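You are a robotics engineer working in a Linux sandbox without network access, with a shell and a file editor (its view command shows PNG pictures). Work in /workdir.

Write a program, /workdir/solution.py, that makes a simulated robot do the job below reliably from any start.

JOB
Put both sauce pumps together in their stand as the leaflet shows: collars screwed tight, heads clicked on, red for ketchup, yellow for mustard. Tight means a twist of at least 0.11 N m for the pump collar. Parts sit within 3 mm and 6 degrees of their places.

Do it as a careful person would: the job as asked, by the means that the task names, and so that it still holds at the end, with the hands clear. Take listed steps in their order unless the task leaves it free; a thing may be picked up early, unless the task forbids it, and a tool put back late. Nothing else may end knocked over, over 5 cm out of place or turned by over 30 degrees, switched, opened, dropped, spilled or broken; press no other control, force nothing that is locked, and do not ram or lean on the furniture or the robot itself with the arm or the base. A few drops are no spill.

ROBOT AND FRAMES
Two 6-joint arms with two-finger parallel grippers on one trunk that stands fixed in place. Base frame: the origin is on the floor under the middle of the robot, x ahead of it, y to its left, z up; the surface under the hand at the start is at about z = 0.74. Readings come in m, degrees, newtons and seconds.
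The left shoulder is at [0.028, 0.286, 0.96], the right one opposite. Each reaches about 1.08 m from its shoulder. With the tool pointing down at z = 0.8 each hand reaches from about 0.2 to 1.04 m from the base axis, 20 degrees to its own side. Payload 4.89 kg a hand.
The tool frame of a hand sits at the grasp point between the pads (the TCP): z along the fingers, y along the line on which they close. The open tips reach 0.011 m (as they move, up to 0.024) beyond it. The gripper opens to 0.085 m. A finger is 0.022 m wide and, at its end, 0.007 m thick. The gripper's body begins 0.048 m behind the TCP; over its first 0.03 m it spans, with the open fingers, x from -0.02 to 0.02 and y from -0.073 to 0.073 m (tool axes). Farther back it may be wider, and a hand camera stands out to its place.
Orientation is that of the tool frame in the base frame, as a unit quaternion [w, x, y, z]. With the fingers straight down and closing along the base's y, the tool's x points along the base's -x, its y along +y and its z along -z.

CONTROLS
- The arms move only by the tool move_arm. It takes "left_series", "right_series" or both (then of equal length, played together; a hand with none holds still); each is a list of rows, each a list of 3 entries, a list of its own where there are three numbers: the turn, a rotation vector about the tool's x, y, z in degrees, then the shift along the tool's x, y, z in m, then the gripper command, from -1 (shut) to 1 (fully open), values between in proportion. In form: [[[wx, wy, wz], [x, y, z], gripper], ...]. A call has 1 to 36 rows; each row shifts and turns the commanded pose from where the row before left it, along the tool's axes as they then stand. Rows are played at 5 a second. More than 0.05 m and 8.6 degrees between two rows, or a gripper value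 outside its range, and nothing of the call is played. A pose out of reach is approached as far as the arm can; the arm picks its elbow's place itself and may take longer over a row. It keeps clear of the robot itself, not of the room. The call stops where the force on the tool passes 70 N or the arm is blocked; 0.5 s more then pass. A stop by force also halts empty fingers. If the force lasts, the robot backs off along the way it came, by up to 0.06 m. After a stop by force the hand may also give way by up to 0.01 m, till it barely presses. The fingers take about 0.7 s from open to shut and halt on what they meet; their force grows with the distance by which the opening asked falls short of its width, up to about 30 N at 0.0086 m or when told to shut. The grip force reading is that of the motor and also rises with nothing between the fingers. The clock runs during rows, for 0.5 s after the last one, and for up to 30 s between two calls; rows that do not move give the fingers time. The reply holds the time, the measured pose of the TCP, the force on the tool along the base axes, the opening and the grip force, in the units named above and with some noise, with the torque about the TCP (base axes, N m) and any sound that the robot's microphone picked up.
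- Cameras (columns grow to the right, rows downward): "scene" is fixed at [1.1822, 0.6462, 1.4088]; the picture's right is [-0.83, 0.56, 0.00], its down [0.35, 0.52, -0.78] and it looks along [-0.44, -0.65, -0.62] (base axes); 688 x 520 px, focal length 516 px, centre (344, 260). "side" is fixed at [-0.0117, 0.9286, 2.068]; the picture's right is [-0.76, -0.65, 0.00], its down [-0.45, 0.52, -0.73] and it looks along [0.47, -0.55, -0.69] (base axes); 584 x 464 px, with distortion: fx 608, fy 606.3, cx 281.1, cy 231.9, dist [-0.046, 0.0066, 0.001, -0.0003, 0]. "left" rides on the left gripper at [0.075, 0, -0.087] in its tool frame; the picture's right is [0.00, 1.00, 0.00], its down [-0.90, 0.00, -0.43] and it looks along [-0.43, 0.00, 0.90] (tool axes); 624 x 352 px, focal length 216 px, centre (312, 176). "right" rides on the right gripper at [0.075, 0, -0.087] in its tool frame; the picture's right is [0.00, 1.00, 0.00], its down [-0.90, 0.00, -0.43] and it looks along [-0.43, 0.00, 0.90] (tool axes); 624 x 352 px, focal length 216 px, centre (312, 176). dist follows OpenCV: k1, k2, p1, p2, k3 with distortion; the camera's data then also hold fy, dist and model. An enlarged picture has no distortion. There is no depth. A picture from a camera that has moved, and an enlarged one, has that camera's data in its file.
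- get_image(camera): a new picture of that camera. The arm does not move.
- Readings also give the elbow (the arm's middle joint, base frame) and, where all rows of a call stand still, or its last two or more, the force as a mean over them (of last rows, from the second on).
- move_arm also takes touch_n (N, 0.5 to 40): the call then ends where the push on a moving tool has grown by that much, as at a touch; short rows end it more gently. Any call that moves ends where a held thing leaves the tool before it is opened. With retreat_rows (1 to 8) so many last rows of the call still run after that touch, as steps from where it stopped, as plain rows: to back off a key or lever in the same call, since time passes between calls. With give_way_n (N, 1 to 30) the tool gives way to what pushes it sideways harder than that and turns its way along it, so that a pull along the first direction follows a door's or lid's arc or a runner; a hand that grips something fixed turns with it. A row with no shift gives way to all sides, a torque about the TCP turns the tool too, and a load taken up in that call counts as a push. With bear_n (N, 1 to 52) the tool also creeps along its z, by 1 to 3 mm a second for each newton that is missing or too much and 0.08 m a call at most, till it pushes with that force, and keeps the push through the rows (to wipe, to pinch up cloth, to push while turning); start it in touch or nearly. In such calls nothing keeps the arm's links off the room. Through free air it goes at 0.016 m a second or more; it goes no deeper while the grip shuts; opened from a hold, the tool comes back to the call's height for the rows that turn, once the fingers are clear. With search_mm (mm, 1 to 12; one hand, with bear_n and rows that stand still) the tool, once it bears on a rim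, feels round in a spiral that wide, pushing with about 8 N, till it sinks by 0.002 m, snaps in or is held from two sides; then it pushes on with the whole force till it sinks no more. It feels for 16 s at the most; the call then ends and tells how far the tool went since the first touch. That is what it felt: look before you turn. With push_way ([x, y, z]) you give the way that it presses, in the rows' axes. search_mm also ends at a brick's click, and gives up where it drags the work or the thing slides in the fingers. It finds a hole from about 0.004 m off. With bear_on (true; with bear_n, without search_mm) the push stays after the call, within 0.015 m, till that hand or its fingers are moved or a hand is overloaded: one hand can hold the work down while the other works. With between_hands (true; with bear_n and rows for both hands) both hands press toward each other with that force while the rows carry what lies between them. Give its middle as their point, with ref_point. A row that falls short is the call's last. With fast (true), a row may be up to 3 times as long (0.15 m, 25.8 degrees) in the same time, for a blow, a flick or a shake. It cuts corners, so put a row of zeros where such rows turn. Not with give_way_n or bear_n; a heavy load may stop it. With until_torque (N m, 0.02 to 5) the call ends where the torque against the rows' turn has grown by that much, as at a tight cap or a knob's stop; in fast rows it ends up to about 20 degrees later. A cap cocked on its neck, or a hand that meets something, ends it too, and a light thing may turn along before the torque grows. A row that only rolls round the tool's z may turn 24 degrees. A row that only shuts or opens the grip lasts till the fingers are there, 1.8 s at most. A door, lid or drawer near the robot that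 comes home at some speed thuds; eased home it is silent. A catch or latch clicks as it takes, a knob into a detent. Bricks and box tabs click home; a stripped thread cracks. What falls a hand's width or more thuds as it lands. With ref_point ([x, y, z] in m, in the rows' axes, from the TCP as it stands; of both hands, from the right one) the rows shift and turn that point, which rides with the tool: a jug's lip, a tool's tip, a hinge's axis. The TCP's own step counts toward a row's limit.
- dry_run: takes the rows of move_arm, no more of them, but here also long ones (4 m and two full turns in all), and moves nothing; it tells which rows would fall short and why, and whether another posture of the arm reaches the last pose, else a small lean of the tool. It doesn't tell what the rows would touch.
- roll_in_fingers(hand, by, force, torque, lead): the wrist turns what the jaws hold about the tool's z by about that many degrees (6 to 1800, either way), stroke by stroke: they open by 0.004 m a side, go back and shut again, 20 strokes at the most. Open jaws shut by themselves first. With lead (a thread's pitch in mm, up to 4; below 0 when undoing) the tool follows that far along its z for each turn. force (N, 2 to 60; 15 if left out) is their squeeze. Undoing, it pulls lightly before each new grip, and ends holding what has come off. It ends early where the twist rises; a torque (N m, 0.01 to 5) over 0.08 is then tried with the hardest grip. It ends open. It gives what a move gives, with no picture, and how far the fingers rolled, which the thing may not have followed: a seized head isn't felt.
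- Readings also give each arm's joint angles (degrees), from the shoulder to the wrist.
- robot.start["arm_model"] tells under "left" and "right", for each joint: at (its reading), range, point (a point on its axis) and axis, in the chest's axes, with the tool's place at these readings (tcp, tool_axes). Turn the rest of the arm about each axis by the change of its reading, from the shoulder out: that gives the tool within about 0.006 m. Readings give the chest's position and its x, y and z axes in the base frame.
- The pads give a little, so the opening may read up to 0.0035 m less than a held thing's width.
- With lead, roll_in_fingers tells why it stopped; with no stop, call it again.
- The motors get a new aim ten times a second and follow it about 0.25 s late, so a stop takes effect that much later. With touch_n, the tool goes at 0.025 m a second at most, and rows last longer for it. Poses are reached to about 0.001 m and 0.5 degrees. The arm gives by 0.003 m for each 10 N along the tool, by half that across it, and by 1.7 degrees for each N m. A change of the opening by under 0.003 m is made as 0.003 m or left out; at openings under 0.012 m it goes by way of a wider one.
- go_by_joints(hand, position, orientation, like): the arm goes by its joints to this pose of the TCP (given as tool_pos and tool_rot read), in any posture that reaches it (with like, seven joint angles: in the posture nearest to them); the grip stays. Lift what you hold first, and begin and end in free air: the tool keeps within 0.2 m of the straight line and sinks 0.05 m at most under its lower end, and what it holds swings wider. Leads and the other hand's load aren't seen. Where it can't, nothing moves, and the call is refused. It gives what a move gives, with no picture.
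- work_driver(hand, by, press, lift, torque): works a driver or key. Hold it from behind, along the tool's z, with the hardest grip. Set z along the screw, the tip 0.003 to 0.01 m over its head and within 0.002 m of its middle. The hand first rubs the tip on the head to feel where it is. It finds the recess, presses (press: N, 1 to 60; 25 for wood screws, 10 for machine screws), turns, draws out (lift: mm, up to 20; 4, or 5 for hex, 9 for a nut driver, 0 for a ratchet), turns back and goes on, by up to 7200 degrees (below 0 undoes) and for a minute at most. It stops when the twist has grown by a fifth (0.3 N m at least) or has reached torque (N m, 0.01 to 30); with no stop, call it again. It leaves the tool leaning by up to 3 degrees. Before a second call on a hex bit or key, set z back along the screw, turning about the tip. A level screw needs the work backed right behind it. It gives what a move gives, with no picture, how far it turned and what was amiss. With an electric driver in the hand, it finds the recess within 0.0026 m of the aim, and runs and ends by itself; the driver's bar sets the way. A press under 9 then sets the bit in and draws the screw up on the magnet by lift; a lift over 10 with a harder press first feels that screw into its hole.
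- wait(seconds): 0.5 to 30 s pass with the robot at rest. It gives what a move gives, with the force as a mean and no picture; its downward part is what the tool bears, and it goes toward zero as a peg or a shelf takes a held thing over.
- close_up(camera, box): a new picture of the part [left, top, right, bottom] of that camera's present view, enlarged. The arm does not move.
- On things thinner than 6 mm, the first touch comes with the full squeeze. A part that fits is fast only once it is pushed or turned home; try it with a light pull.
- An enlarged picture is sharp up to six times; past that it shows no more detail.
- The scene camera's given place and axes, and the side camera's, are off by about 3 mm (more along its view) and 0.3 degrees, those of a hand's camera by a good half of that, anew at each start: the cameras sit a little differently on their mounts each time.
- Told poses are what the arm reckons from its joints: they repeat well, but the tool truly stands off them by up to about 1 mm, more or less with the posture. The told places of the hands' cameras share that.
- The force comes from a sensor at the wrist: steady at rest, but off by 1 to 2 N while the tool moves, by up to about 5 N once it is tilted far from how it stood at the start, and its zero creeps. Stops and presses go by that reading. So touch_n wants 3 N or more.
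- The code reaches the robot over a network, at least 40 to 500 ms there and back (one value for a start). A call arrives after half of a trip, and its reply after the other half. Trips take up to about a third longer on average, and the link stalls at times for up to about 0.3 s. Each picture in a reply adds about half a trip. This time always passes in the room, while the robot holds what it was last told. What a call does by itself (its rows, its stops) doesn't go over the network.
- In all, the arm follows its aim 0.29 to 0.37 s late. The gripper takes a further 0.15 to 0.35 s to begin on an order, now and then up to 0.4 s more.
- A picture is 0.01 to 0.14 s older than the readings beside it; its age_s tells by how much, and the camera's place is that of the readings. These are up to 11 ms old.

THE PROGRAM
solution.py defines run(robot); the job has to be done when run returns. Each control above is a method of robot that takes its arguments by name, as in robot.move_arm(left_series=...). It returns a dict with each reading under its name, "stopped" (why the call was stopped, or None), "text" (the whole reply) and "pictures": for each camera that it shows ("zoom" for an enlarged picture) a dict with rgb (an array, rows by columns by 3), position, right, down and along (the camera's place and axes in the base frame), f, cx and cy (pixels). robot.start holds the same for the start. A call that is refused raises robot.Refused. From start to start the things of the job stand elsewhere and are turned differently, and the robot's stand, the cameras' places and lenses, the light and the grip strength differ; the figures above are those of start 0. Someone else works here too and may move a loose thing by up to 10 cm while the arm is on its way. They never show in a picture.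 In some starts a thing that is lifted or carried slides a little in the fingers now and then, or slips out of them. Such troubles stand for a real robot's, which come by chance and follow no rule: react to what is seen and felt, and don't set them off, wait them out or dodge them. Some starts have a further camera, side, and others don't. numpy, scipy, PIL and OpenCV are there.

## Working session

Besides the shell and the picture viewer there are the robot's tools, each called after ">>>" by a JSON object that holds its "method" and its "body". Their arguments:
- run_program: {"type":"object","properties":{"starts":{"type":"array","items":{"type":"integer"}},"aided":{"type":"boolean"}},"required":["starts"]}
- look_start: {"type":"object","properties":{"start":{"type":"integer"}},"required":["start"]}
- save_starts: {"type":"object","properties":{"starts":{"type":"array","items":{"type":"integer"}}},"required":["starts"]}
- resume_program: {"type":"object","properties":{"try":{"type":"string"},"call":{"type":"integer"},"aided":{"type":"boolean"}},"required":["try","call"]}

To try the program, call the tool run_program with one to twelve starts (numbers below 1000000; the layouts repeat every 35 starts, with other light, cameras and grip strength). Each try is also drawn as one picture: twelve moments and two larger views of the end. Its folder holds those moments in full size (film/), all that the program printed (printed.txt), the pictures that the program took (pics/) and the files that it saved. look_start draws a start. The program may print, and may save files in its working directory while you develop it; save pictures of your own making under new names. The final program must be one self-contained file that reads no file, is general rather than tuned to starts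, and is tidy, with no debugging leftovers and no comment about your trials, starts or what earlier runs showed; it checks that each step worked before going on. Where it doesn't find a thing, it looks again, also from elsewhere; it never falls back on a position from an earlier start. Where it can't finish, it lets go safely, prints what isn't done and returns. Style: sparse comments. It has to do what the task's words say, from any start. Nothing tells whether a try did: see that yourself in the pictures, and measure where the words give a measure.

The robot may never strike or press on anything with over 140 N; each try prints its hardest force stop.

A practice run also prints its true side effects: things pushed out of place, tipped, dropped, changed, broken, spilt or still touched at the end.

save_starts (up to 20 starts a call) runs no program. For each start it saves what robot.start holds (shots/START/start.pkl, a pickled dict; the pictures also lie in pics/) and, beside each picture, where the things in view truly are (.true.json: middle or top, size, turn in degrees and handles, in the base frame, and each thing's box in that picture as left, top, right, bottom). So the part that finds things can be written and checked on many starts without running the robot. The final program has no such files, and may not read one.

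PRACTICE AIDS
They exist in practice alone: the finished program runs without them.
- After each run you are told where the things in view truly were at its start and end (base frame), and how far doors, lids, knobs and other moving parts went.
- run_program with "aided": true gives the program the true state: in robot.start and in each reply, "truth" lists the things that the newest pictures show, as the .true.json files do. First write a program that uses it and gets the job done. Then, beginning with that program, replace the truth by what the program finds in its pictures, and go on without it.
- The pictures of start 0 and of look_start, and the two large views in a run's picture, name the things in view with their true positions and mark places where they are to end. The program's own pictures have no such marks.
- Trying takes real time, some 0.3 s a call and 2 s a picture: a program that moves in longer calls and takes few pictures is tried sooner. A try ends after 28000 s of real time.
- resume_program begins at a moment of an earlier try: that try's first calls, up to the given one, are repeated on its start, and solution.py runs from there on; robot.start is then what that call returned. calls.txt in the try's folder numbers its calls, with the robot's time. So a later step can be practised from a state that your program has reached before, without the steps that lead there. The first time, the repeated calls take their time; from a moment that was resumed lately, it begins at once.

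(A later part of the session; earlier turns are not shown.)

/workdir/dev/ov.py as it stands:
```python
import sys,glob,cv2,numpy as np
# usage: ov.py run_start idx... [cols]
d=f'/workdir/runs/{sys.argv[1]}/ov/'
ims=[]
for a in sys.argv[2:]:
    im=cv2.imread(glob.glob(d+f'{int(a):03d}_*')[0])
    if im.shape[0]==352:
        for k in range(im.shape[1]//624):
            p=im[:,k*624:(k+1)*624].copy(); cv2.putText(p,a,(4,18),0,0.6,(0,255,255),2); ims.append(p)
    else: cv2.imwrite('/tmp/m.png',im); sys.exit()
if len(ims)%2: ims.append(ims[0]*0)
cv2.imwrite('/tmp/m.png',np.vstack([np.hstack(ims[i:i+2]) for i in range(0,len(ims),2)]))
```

View /tmp/m.png

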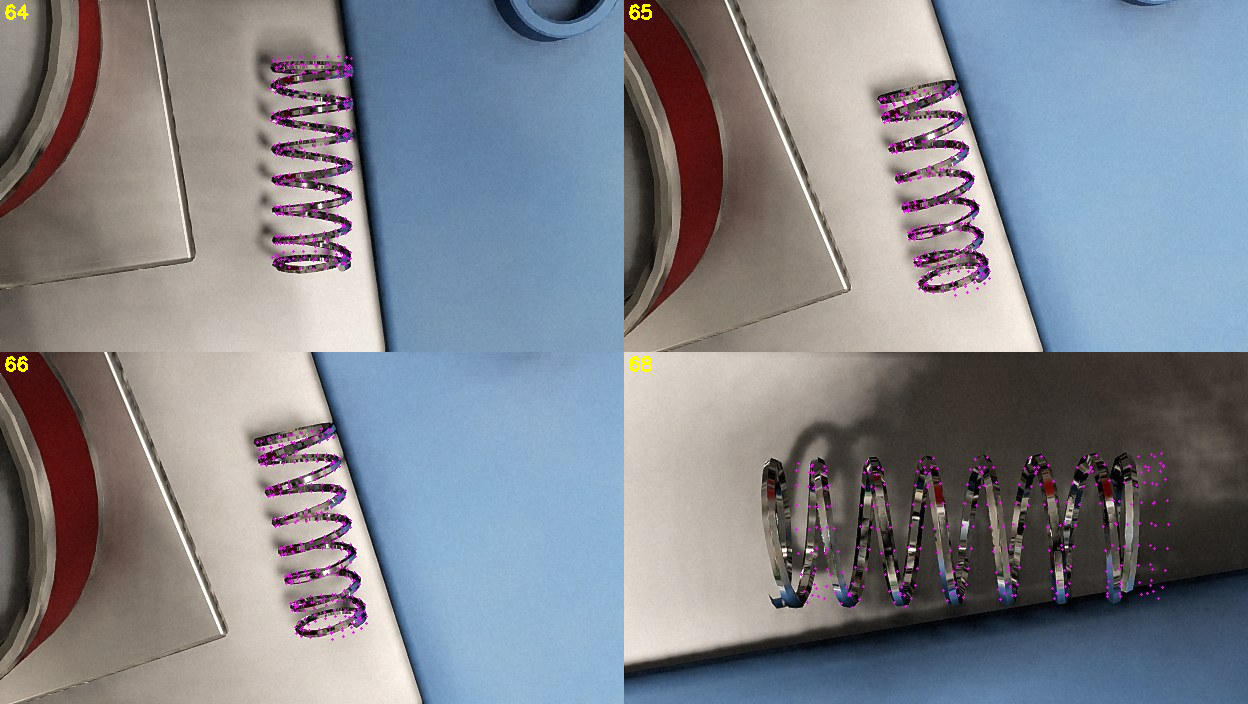

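```bash
cd /workdir && cat > /tmp/st.py <<'EOF'
import re,glob,collections,numpy as np
R=collections.defaultdict(list)
for f in sorted(glob.glob('/workdir/runs/0[234]*_start*/log.txt')):
    if int(f.split('/')[-2][:3])<24: continue
    for l in open(f):
        m=re.search(r'#(\d+) inspect (\w+) s([\d.-]+) seen ([\d.]+) judged ([\d.-]+).*?tilt ([\d.]+)( TRUE err \[(.*?)\] tilt (\d+))?',l)
        if m:
            e=np.linalg.norm([float(x) for x in m[8].split()]) if m[8] else -1
            R[m[2]].append((float(m[3]),float(m[5]),e,float(m[6]),f.split('/')[-2]+'#'+m[1]))
for k,v in R.items():
    good=[x for x in v if 0<=x[2]<7]; bad=[x for x in v if x[2]>=7]; un=[x for x in v if x[2]<0]
    print(k,len(good),'s',np.percentile([x[0] for x in good],[0,2,10,50]).round(2),'j',np.percentile([x[1] for x in good],[0,2,10,50]).round(2))
    print('   lowest good',[(x[0],x[1],round(x[3]),x[4]) for x in sorted(good,key=lambda x:x[1])[:5]])
    print('   best bad',[(x[0],x[1],round(x[2]),round(x[3]),x[4]) for x in sorted(bad,key=lambda x:-x[1])[:9]])
EOF
python3 /tmp/st.py; grep -n "=== plunger red" -A75 runs/041_start80/log.txt | cut -c1-330 | head -110
```

```text
jar 72 s [0.31 0.33 0.51 0.62] j [0.25 0.27 0.41 0.51]
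   lowest good [(0.31, 0.25, 87, '034_start2#16'), (0.33, 0.27, 89, '034_start2#25'), (0.34, 0.28, 10, '024_start1#2'), (0.34, 0.28, 89, '034_start2#19'), (0.41, 0.33, 91, '034_start2#9')]
   best bad [(0.62, 0.36, 326, 90, '041_start83#3'), (0.46, 0.3, 326, 88, '041_start83#2'), (0.37, 0.27, 205, 95, '034_start2#28'), (0.33, 0.25, 208, 103, '034_start2#29'), (0.14, 0.11, 438, 94, '033_start2#11'), (0.09, 0.07, 192, 91, '034_start2#13'), (0.07, 0.06, 177, 93, '034_start2#22'), (0.02, 0.01, 208, 103, '034_start2#30')]
cover 77 s [0.41 0.55 0.58 0.62] j [0.31 0.45 0.47 0.51]
   lowest good [(0.41, 0.31, 179, '032_start2#3'), (0.54, 0.44, 2, '032_start2#13'), (0.56, 0.45, 0, '030_start2#7'), (0.56, 0.45, 0, '031_start2#7'), (0.56, 0.45, 0, '036_start10#32')]
   best bad []
barrel 65 s [0.53 0.55 0.57 0.63] j [0.43 0.43 0.46 0.5 ]
   lowest good [(0.56, 0.43, 87, '024_start34#35'), (0.53, 0.43, 87, '036_start16#31'), (0.57, 0.44, 0, '024_start34#43'), (0.55, 0.44, 86, '024_start7#37'), (0.56, 0.45, 0, '041_start84#47')]
   best bad []
ball 63 s [0.45 0.49 0.53 0.58] j [0.34 0.35 0.4  0.54]
   lowest good [(0.55, 0.34, 0, '024_start15#47'), (0.54, 0.34, 0, '036_start21#52'), (0.53, 0.38, 0, '041_start85#52'), (0.54, 0.39, 0, '036_start10#60'), (0.49, 0.39, 0, '041_start82#44')]
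   best bad []
spring 73 s [0.32 0.33 0.36 0.42] j [0.15 0.15 0.32 0.4 ]
   lowest good [(0.43, 0.15, 90, '041_start84#68'), (0.45, 0.15, 90, '041_start84#92'), (0.43, 0.16, 90, '041_start84#103'), (0.39, 0.25, 0, '036_start21#62'), (0.32, 0.3, 98, '024_start6#54')]
   best bad [(0.14, 0.07, 15, 0, '041_start84#74'), (0.12, 0.05, 20, 0, '041_start84#95'), (0.1, 0.03, 20, 0, '041_start84#71')]
plunger 62 s [0.46 0.47 0.59 0.68] j [0.31 0.33 0.35 0.53]
   lowest good [(0.68, 0.31, 0, '024_start33#64'), (0.72, 0.33, 0, '024_start7#64'), (0.72, 0.33, 0, '036_start19#67'), (0.77, 0.34, 0, '041_start80#97'), (0.69, 0.35, 0, '024_start14#64')]
   best bad [(0.35, 0.29, 404, 95, '041_start80#67'), (0.35, 0.28, 140, 90, '041_start80#86'), (0.34, 0.27, 197, 91, '041_start80#90'), (0.33, 0.27, 140, 89, '041_start80#93'), (0.33, 0.27, 139, 90, '041_start80#94'), (0.31, 0.25, 198, 90, '041_start80#80'), (0.32, 0.25, 197, 90, '041_start80#81'), (0.32, 0.25, 141, 90, '041_start80#84'), (0.28, 0.23, 421, 91, '036_start16#68')]
collar 69 s [0.32 0.34 0.35 0.41] j [0.23 0.26 0.28 0.33]
   lowest good [(0.39, 0.23, 0, '036_start16#86'), (0.32, 0.26, 0, '024_start30#115'), (0.43, 0.26, 0, '036_start17#95'), (0.34, 0.27, 0, '024_start30#135'), (0.34, 0.27, 1, '024_start30#175')]
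   best bad [(0.01, 0.0, 49, 0, '024_start1#95')]
head 30 s [0.48 0.52 0.55 0.62] j [0.35 0.36 0.41 0.46]
   lowest good [(0.48, 0.35, 21, '036_start20#108'), (0.56, 0.37, 22, '041_start83#133'), (0.55, 0.4, 20, '041_start73#123'), (0.55, 0.41, 0, '024_start33#106'), (0.55, 0.42, 0, '024_start27#114')]
   best bad [(0.75, 0.58, 396, 0, '024_start1#174'), (0.77, 0.56, 452, 0, '036_start20#129'), (0.72, 0.55, 452, 0, '024_start1#128'), (0.72, 0.55, 315, 0, '024_start33#119'), (0.67, 0.53, 405, 180, '026_start1#2'), (0.69, 0.52, 449, 0, '024_start14#123'), (0.69, 0.52, 369, 0, '024_start15#127'), (0.67, 0.52, 448, 1, '024_start7#119'), (0.71, 0.52, 464, 22, '041_start73#140')]
133:  === plunger red
134-   call 217 cpu 64
135-    #65 inspect plunger s0.23 seen 0.53 judged 0.18 moved [  0.6 -12.8   0.8] 0.9d tilt 93.9 TRUE err [-112.4 -202.1  -38. ] tilt 0
136-  TROUBLE [219 t487.6] Missing: the plunger is not where it was
137-  #66 survey left b 0.47; right  0.48; stand 0.41; leafle 0.46; head 0.63; head 0.45 t17; collar 0.37; collar 0.37; plunge 0.40; jar 0.57; cover 0.54; barrel 0.39; ball 0.50; spring 0.38; jar 0.59; cover 0.48; barrel 0.47; ball 0.37; spring 0.23; plunge 0.37 t95
138-    grasp left plunger at [ 545.2  598.6  749. ] tilt 95 lean 40/55 low 33.0 open 26
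139-    #67 inspect plunger s0.35 seen 0.70 judged 0.29 moved [-14.8   5.4   1.3] 1.9d tilt 95.1 TRUE err [-244.5  319.   -36.8] tilt 0
140-    grasp left plunger at [ 529.7  604.1  748.4] tilt 95 lean 30/65 low 33.0 open 26
141-    #68 inspect plunger s0.24 seen 0.67 judged 0.20 moved [-5.6  1.6  0.2] 1.0d tilt 95.4 TRUE err [-250.9  320.6  -38.4] tilt 0
142-  shut 0.0 for 10.0
143-  TROUBLE [254 t551.5] Missing: the plunger could not be taken
144-  #69 survey left b 0.47; right  0.48; stand 0.41; leafle 0.46; head 0.63; head 0.45 t17; collar 0.37; collar 0.37; plunge 0.40; jar 0.57; cover 0.54; barrel 0.39; ball 0.50; spring 0.38; jar 0.59; cover 0.48; barrel 0.47; ball 0.37; spring 0.23; plunge 0.24 t92
145-  #70 survey left b 0.47; right  0.48; stand 0.41; leafle 0.46; head 0.63; head 0.45 t16; collar 0.37; collar 0.37; plunge 0.40; jar 0.57; cover 0.54; barrel 0.39; ball 0.50; spring 0.38; jar 0.59; cover 0.48; barrel 0.47; ball 0.37; spring 0.23; plunge 0.26 t93
146-    grasp right plunger at [ 804.4 -172.9  787. ] tilt 0 lean 0/0 low 58.0 open 26
147-    #71 inspect plunger s0.59 seen 0.59 judged 0.47 moved [ 0.4 -0.2 -0.2] 0.2d tilt 0.2 TRUE err [-0.2 -0.1 -0.2] tilt 0
148-  shut 10.0 for 10.0
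149-    #72 landmark barrel s0.45 seen 0.40 moved [ 1.9 -0.7  0. ] 0.0d tilt 0.0 TRUE err [ 0.5 -0.5  0. ] tilt 0
150-    #73 twin barrel s0.59 seen 0.34 moved [-2.   0.2 -0.4] 0.0d tilt 0.0 TRUE err [-1.5 -0.3 -0.4] tilt 0
151-    #74 part plunger s0.62 seen 0.94 moved [-0.8 -0.6  2.2] 0.5d tilt 0.6 TRUE err [ 0.1 -0.6 -0. ] tilt 0
152-  lowered: short 0.4 of depth 33.0, drop 0.0
153-    #75 landmark barrel s0.70 seen 0.48 moved [ 0.2 -0.3  0. ] 0.0d tilt 0.0 TRUE err [ 0.7 -0.9  0. ] tilt 0
154-    #76 twin barrel s0.64 seen 0.40 moved [-2.3  0.6 -0.3] 0.0d tilt 0.0 TRUE err [-1.7 -0.2 -0.3] tilt 0
155-    #77 part plunger s0.66 seen 0.67 moved [ 0.3 -0.1 -0.3] 0.5d tilt 0.5 TRUE err [ 0.8 -0.6  0.1] tilt 1
156-  seated: off [ 0.2  0.6  0.1] tilt 0.5 yaw -49.6
157-  === plunger yellow
158-   call 320 cpu 90
159-    #78 inspect plunger s0.24 seen 0.41 judged 0.18 moved [-0.7 -1.   0. ] 0.3d tilt 92.5 TRUE err [ -27.8 -480.7 -129.6] tilt 1
160-  TROUBLE [322 t677.1] Missing: the plunger is not where it was
161-  #79 survey left b 0.47; right  0.48; stand 0.41; leafle 0.46; head 0.63; head 0.45 t16; collar 0.37; collar 0.37; jar 0.57; cover 0.54; barrel 0.39; ball 0.50; spring 0.38; plunge 0.40; jar 0.59; cover 0.48; barrel 0.47; ball 0.37; spring 0.23; plunge 0.33 t89
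162-    grasp right plunger at [674.  -68.9 751.8] tilt 89 lean 4/85 low 68.0 open 26
163-    #80 inspect plunger s0.31 seen 0.62 judged 0.25 moved [ 0.1  2.  -0.1] 0.4d tilt 89.5 TRUE err [ -47.9 -145.9 -124.3] tilt 1
164-    #81 inspect plunger s0.32 seen 0.61 judged 0.25 moved [ 1.1  1.3 -0.1] 0.7d tilt 90.2 TRUE err [ -46.7 -144.7 -125.2] tilt 1
165-  TROUBLE [352 t724.8] Trouble: the plunger cannot be taken as it lies
166-  #82 survey left b 0.47; right  0.48; stand 0.41; leafle 0.46; head 0.63; head 0.45 t16; collar 0.37; collar 0.37; jar 0.57; cover 0.54; barrel 0.39; ball 0.50; spring 0.38; plunge 0.40; jar 0.59; cover 0.48; barrel 0.47; ball 0.37; spring 0.23; plunge 0.27 t87
167-  #83 survey left b 0.47; right  0.48; stand 0.41; leafle 0.46; head 0.63; head 0.45 t16; collar 0.37; collar 0.37; jar 0.57; cover 0.54; barrel 0.39; ball 0.50; spring 0.38; plunge 0.40; jar 0.59; cover 0.48; barrel 0.47; ball 0.37; spring 0.23; plunge 0.30 t90
168-    #84 inspect plunger s0.32 seen 0.57 judged 0.25 moved [ 0.  -0.2  0. ] 0.2d tilt 90.0 TRUE err [ -59.9   16.9 -126.5] tilt 1
169-    grasp left collar at [ 675.8  184.6  755.8] tilt 1 lean 1/0 low 3.0 open 55
170-    #85 inspect collar s0.41 seen 0.52 judged 0.32 moved [-0.6  0.3  0.1] 0.0d tilt 1.0 TRUE err [-0.9 -0.1 -0.1] tilt 0
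171-  shut 38.3 for 39.0
172-  set down collar at [ 873.6  222.2  771.7] tilt 0
173-    [412 t838.2] left at [ 873.6  222.   774. ] F [ 0.2  0.6  1.5] gap 38.3 {'touch_n': 4} stopped in row 15 (left hand): the force on the tool changed by as muc []
174-  TROUBLE [414 t842.5] Trouble: the plunger cannot be taken as it lies
175-    #86 inspect plunger s0.35 seen 0.61 judged 0.28 moved [-0.8 -2.   0. ] 0.4d tilt 90.2 TRUE err [ -60.6   15.  -125.5] tilt 1
176-  TROUBLE [416 t847.8] Trouble: the plunger cannot be taken as it lies
177-  #87 survey left b 0.47; right  0.48; stand 0.41; leafle 0.46; head 0.63; head 0.45 t17; collar 0.37; collar 0.37; jar 0.57; cover 0.54; barrel 0.39; ball 0.50; spring 0.38; plunge 0.40; jar 0.59; cover 0.48; barrel 0.47; ball 0.37; spring 0.23; plunge 0.34 t89
178-    grasp right plunger at [674.2 -69.2 751.3] tilt 89 lean 4/85 low 68.0 open 26
179-    #88 inspect plunger s0.32 seen 0.60 judged 0.23 moved [-0.2  3.  -0.1] 0.7d tilt 89.5 TRUE err [ -48.1 -145.2 -124.8] tilt 1
180-    #89 inspect plunger s0.26 seen 0.64 judged 0.21 moved [-0.5 -2.5  0. ] 0.6d tilt 90.1 TRUE err [ -48.6 -147.7 -125.1] tilt 1
181-  TROUBLE [446 t895.6] Trouble: the plunger cannot be taken as it lies
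182-    #90 inspect plunger s0.34 seen 0.60 judged 0.27 moved [ 2.1  2.7 -0.1] 0.5d tilt 90.6 TRUE err [ -46.5 -145.1 -125.6] tilt 1
183-  TROUBLE [448 t899.0] Trouble: the plunger cannot be taken as it lies
184-  #91 survey left b 0.47; right  0.48; stand 0.41; leafle 0.46; head 0.63; head 0.45 t16; collar 0.37; collar 0.37; jar 0.57; cover 0.54; barrel 0.39; ball 0.50; spring 0.38; plunge 0.40; jar 0.59; cover 0.48; barrel 0.47; ball 0.37; spring 0.23; plunge 0.29 t94
185-  #92 survey left b 0.47; right  0.48; stand 0.41; leafle 0.46; head 0.63; head 0.45 t16; collar 0.37; collar 0.37; jar 0.57; cover 0.54; barrel 0.39; ball 0.50; spring 0.38; plunge 0.40; jar 0.59; cover 0.48; barrel 0.47; ball 0.37; spring 0.23; plunge 0.30 t90
186-    #93 inspect plunger s0.33 seen 0.57 judged 0.27 moved [ 0.2 -0.6  0. ] 0.4d tilt 89.4 TRUE err [ -59.5   16.2 -125.7] tilt 1
187-  TROUBLE [500 t985.4] Trouble: the plunger cannot be taken as it lies
188-    #94 inspect plunger s0.33 seen 0.58 judged 0.27 moved [ 0. -0.  0.] 0.1d tilt 89.5 TRUE err [ -59.5   16.3 -125.1] tilt 1
189-  TROUBLE [502 t988.6] Trouble: the plunger cannot be taken as it lies
190-  #95 survey left b 0.47; right  0.48; stand 0.41; leafle 0.46; head 0.63; head 0.45 t17; collar 0.37; collar 0.37; jar 0.57; cover 0.54; barrel 0.39; ball 0.50; spring 0.38; plunge 0.40; jar 0.59; cover 0.48; barrel 0.47; ball 0.37; spring 0.23; plunge 0.25 t86
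191-  #96 survey left b 0.47; right  0.48; stand 0.41; leafle 0.46; head 0.63; head 0.45 t17; collar 0.37; collar 0.37; jar 0.57; cover 0.54; barrel 0.39; ball 0.50; spring 0.38; plunge 0.40; jar 0.59; cover 0.48; barrel 0.47; ball 0.37; spring 0.23; plunge 0.42
192-    grasp left plunger at [ 774.4  284.   785.9] tilt 1 lean 1/0 low 58.0 open 26
193-    #97 inspect plunger s0.77 seen 0.52 judged 0.34 moved [-0.4  0.7  0.4] 0.5d tilt 0.2 TRUE err [-1.1 -0.3 -0.8] tilt 0
194-  shut 9.7 for 10.0
195-    #98 landmark barrel s0.59 seen 0.41 moved [-1.9  0.8  0. ] 0.0d tilt 0.0 TRUE err [-2.3  0.4  0. ] tilt 0
196-    #99 twin barrel s0.64 seen 0.40 moved [ 1.  -0.9  0.1] 0.0d tilt 0.0 TRUE err [-1.2 -0.5  0.1] tilt 0
197-    #100 part plunger s0.63 seen 0.97 moved [-1.2  0.8  2.3] 0.2d tilt 0.3 TRUE err [-1.5  0.2 -0.5] tilt 0
198-  lowered: short -0.2 of depth 33.0, drop 0.0
199-    #101 landmark barrel s0.74 seen 0.48 moved [ 0.1  0.   0. ] 0.0d tilt 0.0 TRUE err [-2.2  0.4  0. ] tilt 0
200-    #102 twin barrel s0.71 seen 0.37 moved [ 1.  -0.9  0. ] 0.0d tilt 0.0 TRUE err [-1.1 -0.5  0. ] tilt 0
201-    #103 part plunger s0.65 seen 0.66 moved [-0.6 -0.3  0.1] 0.2d tilt 0.2 TRUE err [-1.2 -0.2 -0.1] tilt 0
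202-  seated: off [-0.1  0.5 -0.1] tilt 0.2 yaw 115.5
203-  === collar red
204-   call 568 cpu 164
205-    grasp left collar at [ 874.8  220.8  755.9] tilt 0 lean 0/0 low 1.5 open 55
206-    #104 inspect collar s0.49 seen 0.52 judged 0.38 moved [-1.1  1.1  0.3] 0.2d tilt 0.2 TRUE err [-1.2 -0.1  0.2] tilt 0
207-  shut 39.2 for 39.0
208-    #105 landmark barrel s0.60 seen 0.45 moved [-1.9  0.8  0. ] 0.0d tilt 0.0 TRUE err [-1.2 -0.   0. ] tilt 0
```

```bash
cd /workdir && cat dev/off.py; cat src/d_see.py | sed -n 1,169p; python3 dev/ov.py 041_start80 97 67 86 90
```

```text
import pickle,glob,sys,time,os
sys.path.insert(0,'/workdir/dev'); sys.path.insert(0,'/workdir')
from sheet import sheet
for _f in sorted(glob.glob('/workdir/src/[a-y]_*.py')): exec(compile(open(_f).read(),_f,'exec'))
np.set_printoptions(precision=2,suppress=True,linewidth=170)
NAMES={'sauce jar':'jar','steel jar cover':'cover','pump barrel':'barrel','valve ball':'ball','pump spring':'spring','pump plunger':'plunger','pump collar':'collar','red pump head':'head','yellow pump head':'head','sauce pump stand':'stand'}
def load(s):
    return pickle.load(open(glob.glob(f'/workdir/runs/01[34]_start{s}/pics.pkl')[0],'rb'))
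STARTS=[0,2,3,4,5,7,8,9,12,15,19,25,28,30,34]
def tool_of(state,h):
    w,x,y,z=state[h+'_tool_rot']; T=pose(state[h+'_tool_pos']); T[:3,:3]=Rotation.from_quat([x,y,z,w]).as_matrix(); return T
def truths(P):
    out=[]
    for p in P:
        for t in p.get('truth') or []:
            if not any(o['name']==t['name'] and np.linalg.norm(np.subtract(o['centre'],t['centre']))<0.004 for o in out): out.append(t)
    return out
def overlay(view,things,scale=1,others=(),crop=None,col=(255,0,255)):
    im=view.rgb.astype(np.uint8); o=np.zeros(2)
    if crop is not None:
        uv,d=view.project(crop[0]); r=int(crop[1]*view.f/d)
        o=np.round(uv-r); 
        im=cv2.warpAffine(im,np.array([[1,0,-o[0]],[0,1,-o[1]]],float),(2*r,2*r)); scale=crop[2]/(2*r)
    im=cv2.resize(im,None,fx=scale,fy=scale,interpolation=cv2.INTER_CUBIC)
    for t in things:
        for u,v in (contour(t,view,others)[1]-o+0.5)*scale-0.5: cv2.circle(im,(int(round(u)),int(round(v))),0 if scale<1.2 else 1,col,-1)
    return im
def residuals(t,views,groups,others=()):
    """median signed residual (mm, along 'outward' from the given ref) per edge group"""
    out=[]
    for g in groups:
        tt=Thing(t.kind,t.T,shape=Shape(t.shape.solids,[g],t.shape.height/MM))
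        r=[]
        for v in views:
            pts,uv,nrm,gain,w=contour(tt,v,others)
            if len(pts)<3: continue
            E=Evidence(tt,[v],others,0.0015)
            if len(E.weight)!=len(pts): continue
            k=np.argmax(E.strength*np.exp(-0.5*(E.where/np.linalg.norm(gain,axis=1)[:,None]/0.0008)**2),1); i=np.arange(len(k))
            r.append(np.c_[apply(inverse(t.T),pts),gain@t.T[:3,:3],E.where[i,k],E.strength[i,k]])
        out.append(np.vstack(r) if r else np.zeros((0,8)))
    return out
def views_of(P,tags=('survey',)):
    cal={p['hand']:mount_error(p,0.0852)[0] for p in P if p['tag']=='open'}
    out=[]
    for p in P:
        if p['tag'] in tags:
            v=View(p,cal[p['hand']],p['state'][p['hand']+'_finger_gap']); v.tag=p['tag']; v.name=p['hand']; out.append(v)
    return out
def from_truth(t):
    k=NAMES.get(t['name'])
    if k is None: return None
    c=np.array(t['centre']); H=SHAPES[k].height
    return k,c,t['tilt'],t['yaw']
def regress(r,circ=True):
    r=r[r[:,7]>0.3]
    if len(r)<10: return None
    rad=unit(r[:,:3]*(1,1,0)); A=np.c_[dot(r[:,3:6],rad),r[:,5]]*1e-3; b=r[:,6]; w=r[:,7]/np.linalg.norm(r[:,3:6],axis=1)*1000
    x=np.zeros(2)
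    for i in range(8):
        e=(b-A@x)*1000/np.linalg.norm(r[:,3:6],axis=1); ww=w/(1+(e/0.3)**2)
        x=np.linalg.solve(A.T@(A*ww[:,None]**2)+np.eye(2)*1e-1,A.T@(b*ww**2))
    return x,np.median(np.abs(e)),len(r)

import json
from PIL import Image
def fitrec(run,n):
    d=f'/workdir/runs/{run}/'; R=pickle.load(open(d+f'fits/{n:03d}.pkl','rb')); V=[]
    for call,name,eye,gap,me in R['views']:
        p=picture_of(run,call)
        v=View(p,me,gap); v.raw_eye=v.eye; v.eye=eye; v.name=name; V.append(v)
    for v in V: v.hand=v.hand+[s for o in V if o is not v for s in hand_solids(o.tool,0.06)[8:]]
    things=[Thing(k,T,c) for k,T,c in R['things']]
    me=min([t for t in things if t.kind==R['kind']],key=lambda t:np.linalg.norm(t.T-R['T']))
    R.update(V=V,thing=Thing(R['kind'],R['T']),others=solids_of([t for t in things if t is not me]),all=things)
    return R

def picture_of(run,call):
    d=f'/workdir/runs/{run}/'
    k=[int(l.split()[0]) for l in open(d+'calls.txt') if 'close_up' in l].index(call)
    f=sorted(glob.glob(d+'pics/*_zoom.json'),key=lambda f:int(os.path.basename(f).split('_')[0]))[k]
    p=json.load(open(f)); p['rgb']=np.array(Image.open(f[:-4]+'png').convert('RGB')); return p

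def scene_of(run,call=None):
    fs=sorted(glob.glob(f'/workdir/runs/{run}/state/*.pkl'),key=lambda f:int(os.path.basename(f)[:-4]))
    S=pickle.load(open(fs[-1] if call is None else f'/workdir/runs/{run}/state/{call}.pkl','rb'))
    hands={}
    for n,d in S['hands'].items():
        hands[n]=Hand(n,d['aim']); vars(hands[n]).update(d)
    sc=Scene(hands); sc.things=[Thing(*t[:3]) for t in S['things']]
    sc.pumps=[Pump(c) for c in WELLS]
    for p,d in zip(sc.pumps,S['pumps']): p.parts={k:sc.things[i] for k,i in d.items()}
    return sc
# ---------------------------------------------------------------- seeing

MOUNT = frame((0.075, 0, -0.087), (-0.4314, 0, 0.9021), EY)


class View:
    """A hand camera's picture, with the camera's pose, the tool's pose and the picture's gradient tensor."""

    def __init__(self, picture, mount_error, gap):
        self.rgb = np.asarray(picture['rgb'], np.float32)
        camera = self.camera(picture)
        self.eye, self.axes, self.tool = at(camera, *mount_error), camera[:3, :3].T, camera @ inverse(MOUNT)
        self.hand = [(self.tool @ box.T, box) for box in finger_boxes(gap)]
        self.f, self.centre = picture['f'], np.array([picture['cx'], picture['cy']]) - 0.5
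        self.size = np.array(self.rgb.shape[1::-1])
        smooth = cv2.GaussianBlur(self.rgb, (0, 0), 0.8)
        gx, gy = (cv2.Scharr(smooth, -1, dx, 1 - dx) / 32 for dx in (1, 0))
        self.tensor = np.dstack([(gx * gx).mean(2), (gx * gy).mean(2), (gy * gy).mean(2)])
        self.noise = 1.5 + 2.5 * np.sqrt(np.percentile(self.tensor[..., 0] + self.tensor[..., 2], 40))

    @staticmethod
    def camera(picture):
        return frame(picture['position'], picture['along'], np.array(picture['right']))

    def project(self, points):
        local = (points - self.eye) @ self.axes.T
        depth = np.maximum(local[..., 2], 1e-6)
        return self.centre + self.f * local[..., :2] / depth[..., None], depth

    def rays(self, uv):
        return np.c_[(uv - self.centre) / self.f, np.ones(len(uv))] @ self.axes

    def shows(self, uv, margin=2):
        return np.all((uv > margin) & (uv < self.size - 1 - margin), -1)

    def hidden(self, points, solids, slack):
        return blocked(points, self.eye, solids, slack)


def blocked(points, eye, solids, slack):
    out = np.zeros(len(points), bool)
    if len(points):
        middle = points.mean(0)
        spread, way = np.linalg.norm(points - middle, axis=1).max(), eye - middle
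        for T, solid in solids:
            off = T[:3, 3] - middle
            if np.linalg.norm(off - way * np.clip(off @ way / (way @ way), 0, 1)) < spread + solid.reach:
                out |= solid.blocks((points - T[:3, 3]) @ T[:3, :3], (eye - points) @ T[:3, :3], slack)
    return out


def sample(image, uv):
    uv = np.asarray(uv, np.float32)
    return cv2.remap(image, uv[..., 0], uv[..., 1], cv2.INTER_LINEAR, borderMode=cv2.BORDER_REPLICATE)


def contour(thing, view, others=(), stride=1):
    """The visible edge samples of a thing: points, pixels, picture normals, pixels per metre and weights."""
    rows = thing.shape.edges[::stride]
    points, tangents, radius = apply(thing.T, rows[:, :3]), rows[:, 3:6] @ thing.T[:3, :3].T, rows[:, 6:7]
    ray = view.eye - points
    square = ray - tangents * dot(ray, tangents)[:, None]
    lean = np.abs(radius) / np.maximum(np.linalg.norm(square, axis=1, keepdims=True), 1e-9)
    points = points + radius * np.sqrt(np.maximum(1 - lean ** 2, 0)) * unit(np.cross(tangents, ray))
    points = points + np.abs(radius) * np.minimum(lean, 1) * unit(square)
    uv, depth = view.project(points)
    facing = np.linalg.norm(np.cross(tangents, unit(ray)), axis=1)
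    keep = view.shows(uv) & (lean[:, 0] < 0.9) & (facing > 0.15)
    if thing.kind not in ('spring', 'ball'):
        keep[keep] = ~view.hidden(points[keep], thing.solids(), 0.0007)
    keep[keep] = ~view.hidden(points[keep], others, 0.0003)
    keep[keep] = ~view.hidden(points[keep], view.hand, -0.0008)
    points, uv, depth = points[keep], uv[keep], depth[keep]
    across = np.cross(points - view.eye, tangents[keep])
    across /= np.linalg.norm(across @ view.axes[:2].T, axis=1, keepdims=True) + 1e-12
    return points, uv, across @ view.axes[:2].T, across * (view.f / depth)[:, None], rows[keep, 7] * facing[keep]


class Evidence:
    """The picture edges near a thing's outline in some views, as a function of a small move of the thing."""
    PEAKS = 5

    def __init__(self, thing, views, others, span, stride=1):
        self.middle = thing.middle
        parts = [self.gather(thing, view, others, span, stride) for view in views]
        parts = [p for p in parts if p] or [(np.zeros((1, 6)), *np.zeros((2, 1, self.PEAKS)), np.zeros(1))]
        self.slope, self.where, self.strength, self.weight = (np.concatenate(p).astype(np.float32) for p in zip(*parts))
        self.seen = self.weight.sum() * stride / thing.shape.edges[:, 7].sum()

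    def gather(self, thing, view, others, span, stride):
        if not view.shows(view.project(self.middle)[0], -0.1 * view.f / np.linalg.norm(self.middle - view.eye)):
            return None
        points, uv, normal, gain, weight = contour(thing, view, others, stride)
        if len(points) < 3:
            return None
        n = int(span * np.linalg.norm(gain, axis=1).mean()) + 4
        steps = np.arange(-n, n + 1)
        t = sample(view.tensor, uv[:, None] + steps[:, None] * normal[:, None])
        nx, ny = normal.T[..., None]
        energy = np.maximum(t[..., 0] * nx * nx + 2 * t[..., 1] * nx * ny + t[..., 2] * ny * ny, 0)
        aligned = (energy / (t[..., 0] + t[..., 2] + 1e-6)) ** 4
        size = np.sqrt(energy)
        a, b, c = size[:, :-2], size[:, 1:-1], size[:, 2:]
        nearby = cv2.dilate(size.astype(np.float32), np.ones((1, 7)))
        strength = (aligned * energy / (energy + view.noise ** 2 + 0.1 * nearby ** 2))[:, 1:-1] * ((b >= a) & (b > c))
        where = steps[1:-1] + np.clip(0.5 * (a - c) / (a - 2 * b + c - 1e-9), -0.5, 0.5)
        best = np.argsort(-strength, 1)[:, :self.PEAKS]
        slope = np.hstack([gain, np.cross(points - self.middle, gain) * np.pi / 180])
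        return slope, np.take_along_axis(where, best, 1), np.take_along_axis(strength, best, 1), weight

    def tolerance(self, blur):
        return np.hypot(0.7, blur * np.linalg.norm(self.slope[:, :3], axis=1))[:, None]

    def scores(self, moves, blur):
        off = (self.where - (moves.astype(np.float32) @ self.slope.T)[..., None]) / self.tolerance(blur)
        return (self.strength * np.exp(-0.5 * off * off)).max(-1) @ self.weight / (self.weight.sum() + 1e-9)

    def climb(self, move, blur, centre, spread):
        """One reweighted least squares step, with a normal prior on the move."""
        tolerance = self.tolerance(blur)
        pull = self.strength * np.exp(-0.5 * ((self.where - (self.slope @ move)[:, None]) / tolerance) ** 2)
        mass = (pull ** 2).sum(1) + 1e-9
        aim = (pull ** 2 * self.where).sum(1) / mass
        weight = 0.1 * self.weight * pull.max(1) / tolerance[:, 0] ** 2
        A = self.slope @ spread
        normal = A.T @ (A * weight[:, None]) + np.eye(A.shape[1])
        return centre + spread @ np.linalg.solve(normal, A.T @ (weight * (aim - self.slope @ centre)))


def freedom(shift, turn, axes=np.eye(3)):
    """How far a pose may be off, as a matrix: metres along and degrees about some axes."""
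    out = np.zeros((6, 6))
    out[:3, :3], out[3:, 3:] = axes * np.asarray(shift), axes * np.asarray(turn)
    return out


def fit(thing, views, spread, others=(), tries=200, stride=1, rounds=3):
    """Moves the thing to where its edges agree best with the pictures, and scores it there."""
    rng = np.random.default_rng(0)
    size = np.linalg.norm(thing.shape.edges[:, :3] - (0, 0, thing.shape.height / 2), axis=1).mean()
    span = np.linalg.norm(spread[:3], axis=1).max() + 0.5 * size * np.radians(np.linalg.norm(spread[3:], axis=1).max())
    centre = np.zeros(6)
    for k in range(rounds):
        seen = Evidence(thing, views, others, 2 * span, stride)
        blur = max(0.25 * span, 0.0001)
        starts = [np.zeros(6)]
        if tries and k == 0:
            moves = rng.normal(size=(tries, 6)) * rng.uniform(0.3, 1.2, (tries, 1)) @ spread.T
            starts += list(moves[np.argsort(-seen.scores(moves, blur))[:4]])
        for i, move in enumerate(starts):
            for b in np.geomspace(blur, 0.0001, 7):
                move = seen.climb(move, b, centre, spread)
            starts[i] = move
        move = starts[np.argmax(seen.scores(np.array(starts), 0.0002))]
        thing.T = shifted(turned(thing.T, seen.middle, move[3:]), move[:3])
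        centre, span = centre - move, min(span, 0.002)
    thing.score, thing.seen = float(seen.scores(move[None], 0.0003)[0]), seen.seen
    return thing


def find_mount_error(picture, gap):
    """Where the camera sits off its told place, in its own axes, from the look of the open fingers."""
    view = View(picture, np.zeros(3), gap)
    view.hand = []
    fingers = Thing('pads', view.tool, shape=pads(gap))
    fit(fingers, [view], freedom((0.0015, 0.0015, 0.004), 0, view.axes.T), tries=1500)
    return view.axes @ (view.tool - fingers.T)[:3, 3], fingers.score
```

View /tmp/m.png

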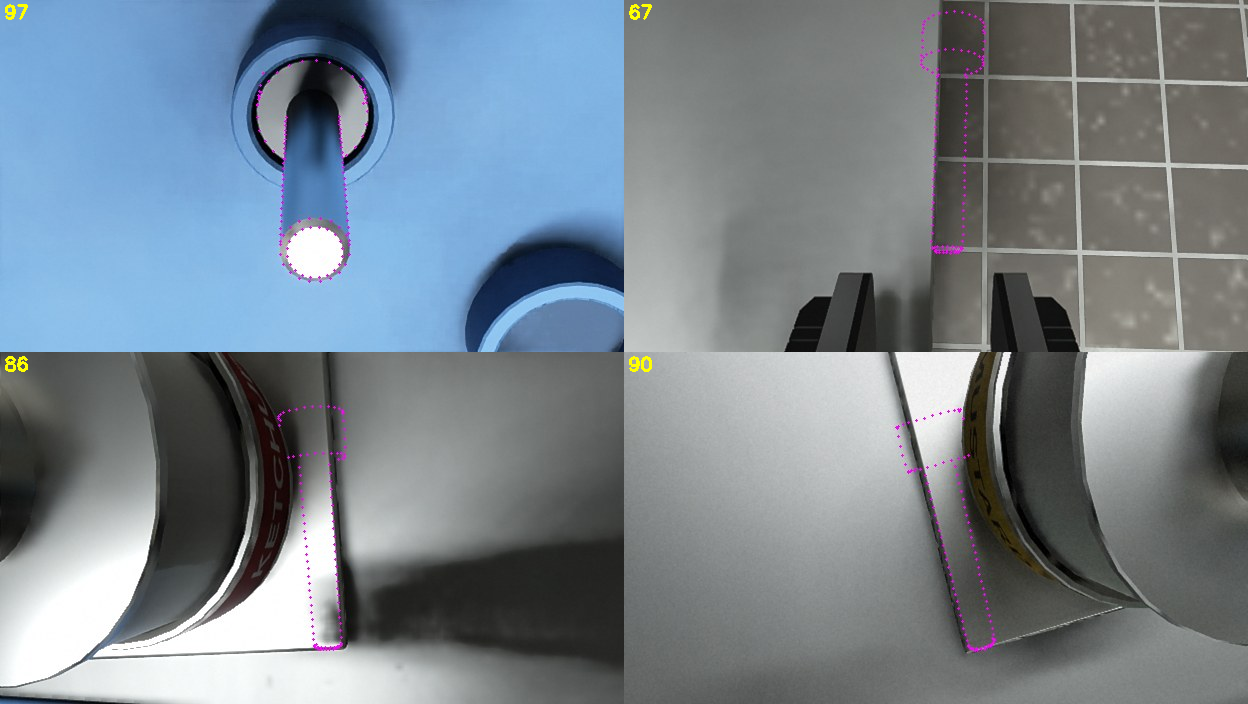

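```bash
cd /workdir && cat src/g_rig.py; head -20 runs/041_start80/calls.txt | cut -c1-200; ls runs/041_start80/pics | head -30
```

```text
# ---------------------------------------------------------------- the robot

class Rig(Scene):
    """Moves the arms and takes pictures, and keeps track of both."""

    def __init__(self, robot):
        views = {name: View(robot.start['pictures'][name], np.zeros(3), OPEN) for name in SIDE}
        super().__init__({name: Hand(name, view.tool) for name, view in views.items()})
        self.robot, self.reading, self.lenses = robot, robot.start, views
        for hand in self.hands.values():
            self.compare(hand, hand.aim)

    def read(self, hand, what):
        return np.array(self.reading[f'{hand.name}_{what}'], float)

    def tool(self, hand):
        """The tool's pose as last read, in the frame that its camera's pictures are in."""
        told = Rotation.from_quat(np.roll(self.read(hand, 'tool_rot'), -1))
        turn = Rotation.from_rotvec(hand.bias[3:], degrees=True) * told
        return pose(self.read(hand, 'tool_pos') + hand.bias[:3], turn.as_rotvec(degrees=True))

    def compare(self, hand, pictured):
        T = self.tool(hand)
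        hand.bias = hand.bias + np.r_[pictured[:3, 3] - T[:3, 3], T[:3, :3] @ turn_between(T, pictured)]

    def take(self, reading, moved=()):
        """Rows go on from the commanded pose, which isn't told: it is reckoned from the rows and the readings."""
        self.reading = reading
        for hand in self.hands.values():
            now, hand.gap = self.tool(hand), float(self.read(hand, 'finger_gap'))
            upset = reading['stopped'] or not close(now, hand.aim, 0.0025, 1.5)
            if upset or hand in moved:
                hand.calm = 0 if upset else hand.calm + 1
                share = 1 / np.clip(hand.calm, 1, 4)
                turn, shift = turn_between(hand.aim, now), (now - hand.aim)[:3, 3]
                hand.aim = shifted(hand.aim @ pose(turn=turn * share), shift * share)
            if hand.held:
                hand.held.T = now @ inverse(hand.hold)
        for hand in self.hands.values():
            if hand.held and hand.gap < min(0.4 * hand.width, 0.004):
                part, hand.held = hand.held, None
                self.things.remove(part)
                raise Missing(f'the {part.kind} has slipped out')

    def play(self, paths, **options):
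        """Moves the tools through their poses, and tells whether that went without a stop."""
        count = max(map(len, paths.values()))
        for first in range(0, count, 36):
            series, moved = {}, []
            for hand, poses in paths.items():
                poses = [hand.aim] + [poses[min(k, len(poses) - 1)] for k in range(first, min(count, first + 36))]
                series[hand.name + '_series'] = [
                    [turn_between(A, B).round(4).tolist(), (inverse(A) @ B)[:3, 3].round(6).tolist(), float(hand.grip)]
                    for A, B in zip(poses, poses[1:])]
                if not all(close(hand.aim, T, 1e-6, 1e-4) for T in poses):
                    moved.append(hand)
                hand.aim = poses[-1]
            wanted = {hand: hand.aim for hand in paths}
            try:
                reading = self.robot.move_arm(**series, **options)
            except self.robot.Refused as refusal:
                self.take(self.robot.wait(seconds=0.5))
                raise Trouble(f'a move was refused: {refusal}')
            debug('play', self, paths, options, reading)
            self.take(reading, moved)
            if self.reading['stopped'] or any(not close(hand.aim, T, 0.004, 2) for hand, T in wanted.items()):
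                return False
        return True

    def fingers(self, hand, opening):
        hand.ask(opening)
        self.play({hand: [hand.aim]})

    def creep(self, hand, *legs, touch=5):
        """Goes to each pose in turn, in steps of the given length, until the tool meets something."""
        poses = [hand.aim]
        for goal, step in legs:
            poses += line(poses[-1], goal, step, 3)
        return self.play({hand: poses[1:]}, touch_n=touch)

    def back_off(self, hand, opening, length):
        """Opens the fingers and draws them straight back."""
        hand.held = None
        self.fingers(hand, opening)
        clear, away = hand.aim @ pose(-UP * 0.02), hand.aim @ pose(-UP * length)
        self.play({hand: line(hand.aim, clear, 0.005) + line(clear, away, 0.02) + [away]})

    def go(self, hand, goal, opening=None, make_room=True):
        """Takes a free way to the goal; the other arm is parked if it is in the way."""
        if make_room:
            self.make_room(hand, goal)
        if opening is not None:
            hand.ask(opening)
        for _ in range(3):
            try:
                way = self.route(hand, goal)
            except Trouble:
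                if not make_room:
                    raise
                self.park(self.other(hand))
                way = self.route(hand, goal)
            if self.play({hand: way}):
                return
            if self.reading['stopped']:
                break
        raise Missing(f'the {hand.name} arm was stopped on its way')

    def make_room(self, hand, *poses):
        if clearance(hand.name, np.array(poses), hand.skin(0.012), self.other_arm(hand), np.inf, -np.inf).min() < 0.015:
            self.park(self.other(hand))

    def park(self, hand):
        goal = frame((0.5, 0.42 * SIDE[hand.name], 1.06), -UP, -EX)
        if not close(hand.aim, goal, 0.01, 5):
            self.go(hand, goal, make_room=False)

    def pixels(self, hand, points):
        local, lens = apply(inverse(self.tool(hand) @ MOUNT), points), self.lenses[hand.name]
        return np.clip(lens.centre + lens.f * local[:, :2] / np.maximum(local[:, 2:], 0.02), 0, lens.size)

    def enlarge(self, hand, middle, share):
        """A new picture of that share of the hand camera's width, round a pixel."""
        size = self.lenses[hand.name].size
        half = np.clip(share, 1 / 6, 1) * size / 2
        middle = np.clip(middle, half, size - half)
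        box = np.rint(np.r_[middle - half, middle + half]).astype(int).tolist()
        try:
            picture = self.robot.close_up(camera=hand.name, box=box)['pictures']['zoom']
        except self.robot.Refused as refusal:
            raise Trouble(f'a picture was refused: {refusal}')
        self.compare(hand, View.camera(picture) @ inverse(MOUNT))
        return picture

    def view(self, hand, picture):
        view = View(picture, hand.mount_error, hand.gap)
        view.hand += hand_solids(self.other(hand).aim, self.other(hand).gap)
        debug('view', self, hand, view)
        return view

    def look(self, hand, points):
        uv = self.pixels(hand, points)
        share = 1.1 * (np.ptp(uv, axis=0) / self.lenses[hand.name].size).max()
        return self.view(hand, self.enlarge(hand, (uv.min(0) + uv.max(0)) / 2, share))

    def calibrate(self):
        """Finds how each camera sits on its hand, from the open fingers."""
        hands = self.hands.values()
        self.play({hand: line(hand.aim, shifted(hand.aim, UP * (1.05 - hand.aim[2, 3]))) for hand in hands})
        for hand in hands:
            picture = self.enlarge(hand, self.lenses[hand.name].size * (0.5, 0.676), 0.5)
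            error, score = find_mount_error(picture, hand.gap)
            hand.mount_error = error * (score > 0.25)
            debug('note', f'{hand.name} mount {error * 1000} {score:.2f}')

    def scan(self, shift, outward):
        """Pictures of the table from above, reaching outward by so much; both arms sweep toward the left."""
        def spot(hand, k):
            side = SIDE[hand.name]
            k = k if side > 0 else 7 - k
            T = frame(np.zeros(3), -UP + EX * 0.25 * (k % 2), -side * EY)
            return shifted(T, np.array(shift) + ((0.69, 0.87)[k % 2], side * (0.08 * k - 0.03), 1.135) - at(T @ MOUNT))

        hands, views = list(self.hands.values()), []
        for hand in hands[::-1]:
            self.go(hand, spot(hand, 0))
        for k in range(8):
            if k and not self.play({hand: line(hand.aim, spot(hand, k)) for hand in hands}):
                raise Trouble('the arms were stopped over the table')
            for hand in hands:
                middle = 0.8 + outward * (1 if hand.aim[0, 2] > 0.1 else -1)
                column = self.pixels(hand, np.array([(middle, hand.aim[1, 3], TABLE)]))[0, 0]
                views.append(self.view(hand, self.enlarge(hand, (column, 0), 0.564)))
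                views[-1].hand += hand.held.solids() if hand.held else []
        return views
1 1.1 s move_arm
2 1.4 s close_up
3 1.9 s close_up
4 5.7 s move_arm
5 9.3 s move_arm
6 9.6 s close_up
7 10.1 s close_up
8 12.5 s move_arm
9 12.8 s close_up
10 13.3 s close_up
11 15.9 s move_arm
12 16.2 s close_up
13 16.7 s close_up
14 19.1 s move_arm
15 19.4 s close_up
16 19.9 s close_up
17 23.1 s move_arm
18 23.4 s close_up
19 23.9 s close_up
20 27.2 s move_arm
000_left.json
000_left.png
000_right.json
000_right.png
000_scene.json
000_scene.png
000_side.json
000_side.png
002_zoom.json
002_zoom.png
003_zoom.json
003_zoom.png
007_zoom.json
007_zoom.png
008_zoom.json
008_zoom.png
011_zoom.json
011_zoom.png
012_zoom.json
012_zoom.png
014_zoom.json
014_zoom.png
015_zoom.json
015_zoom.png
018_zoom.json
018_zoom.png
019_zoom.json
019_zoom.png
021_zoom.json
021_zoom.png
```

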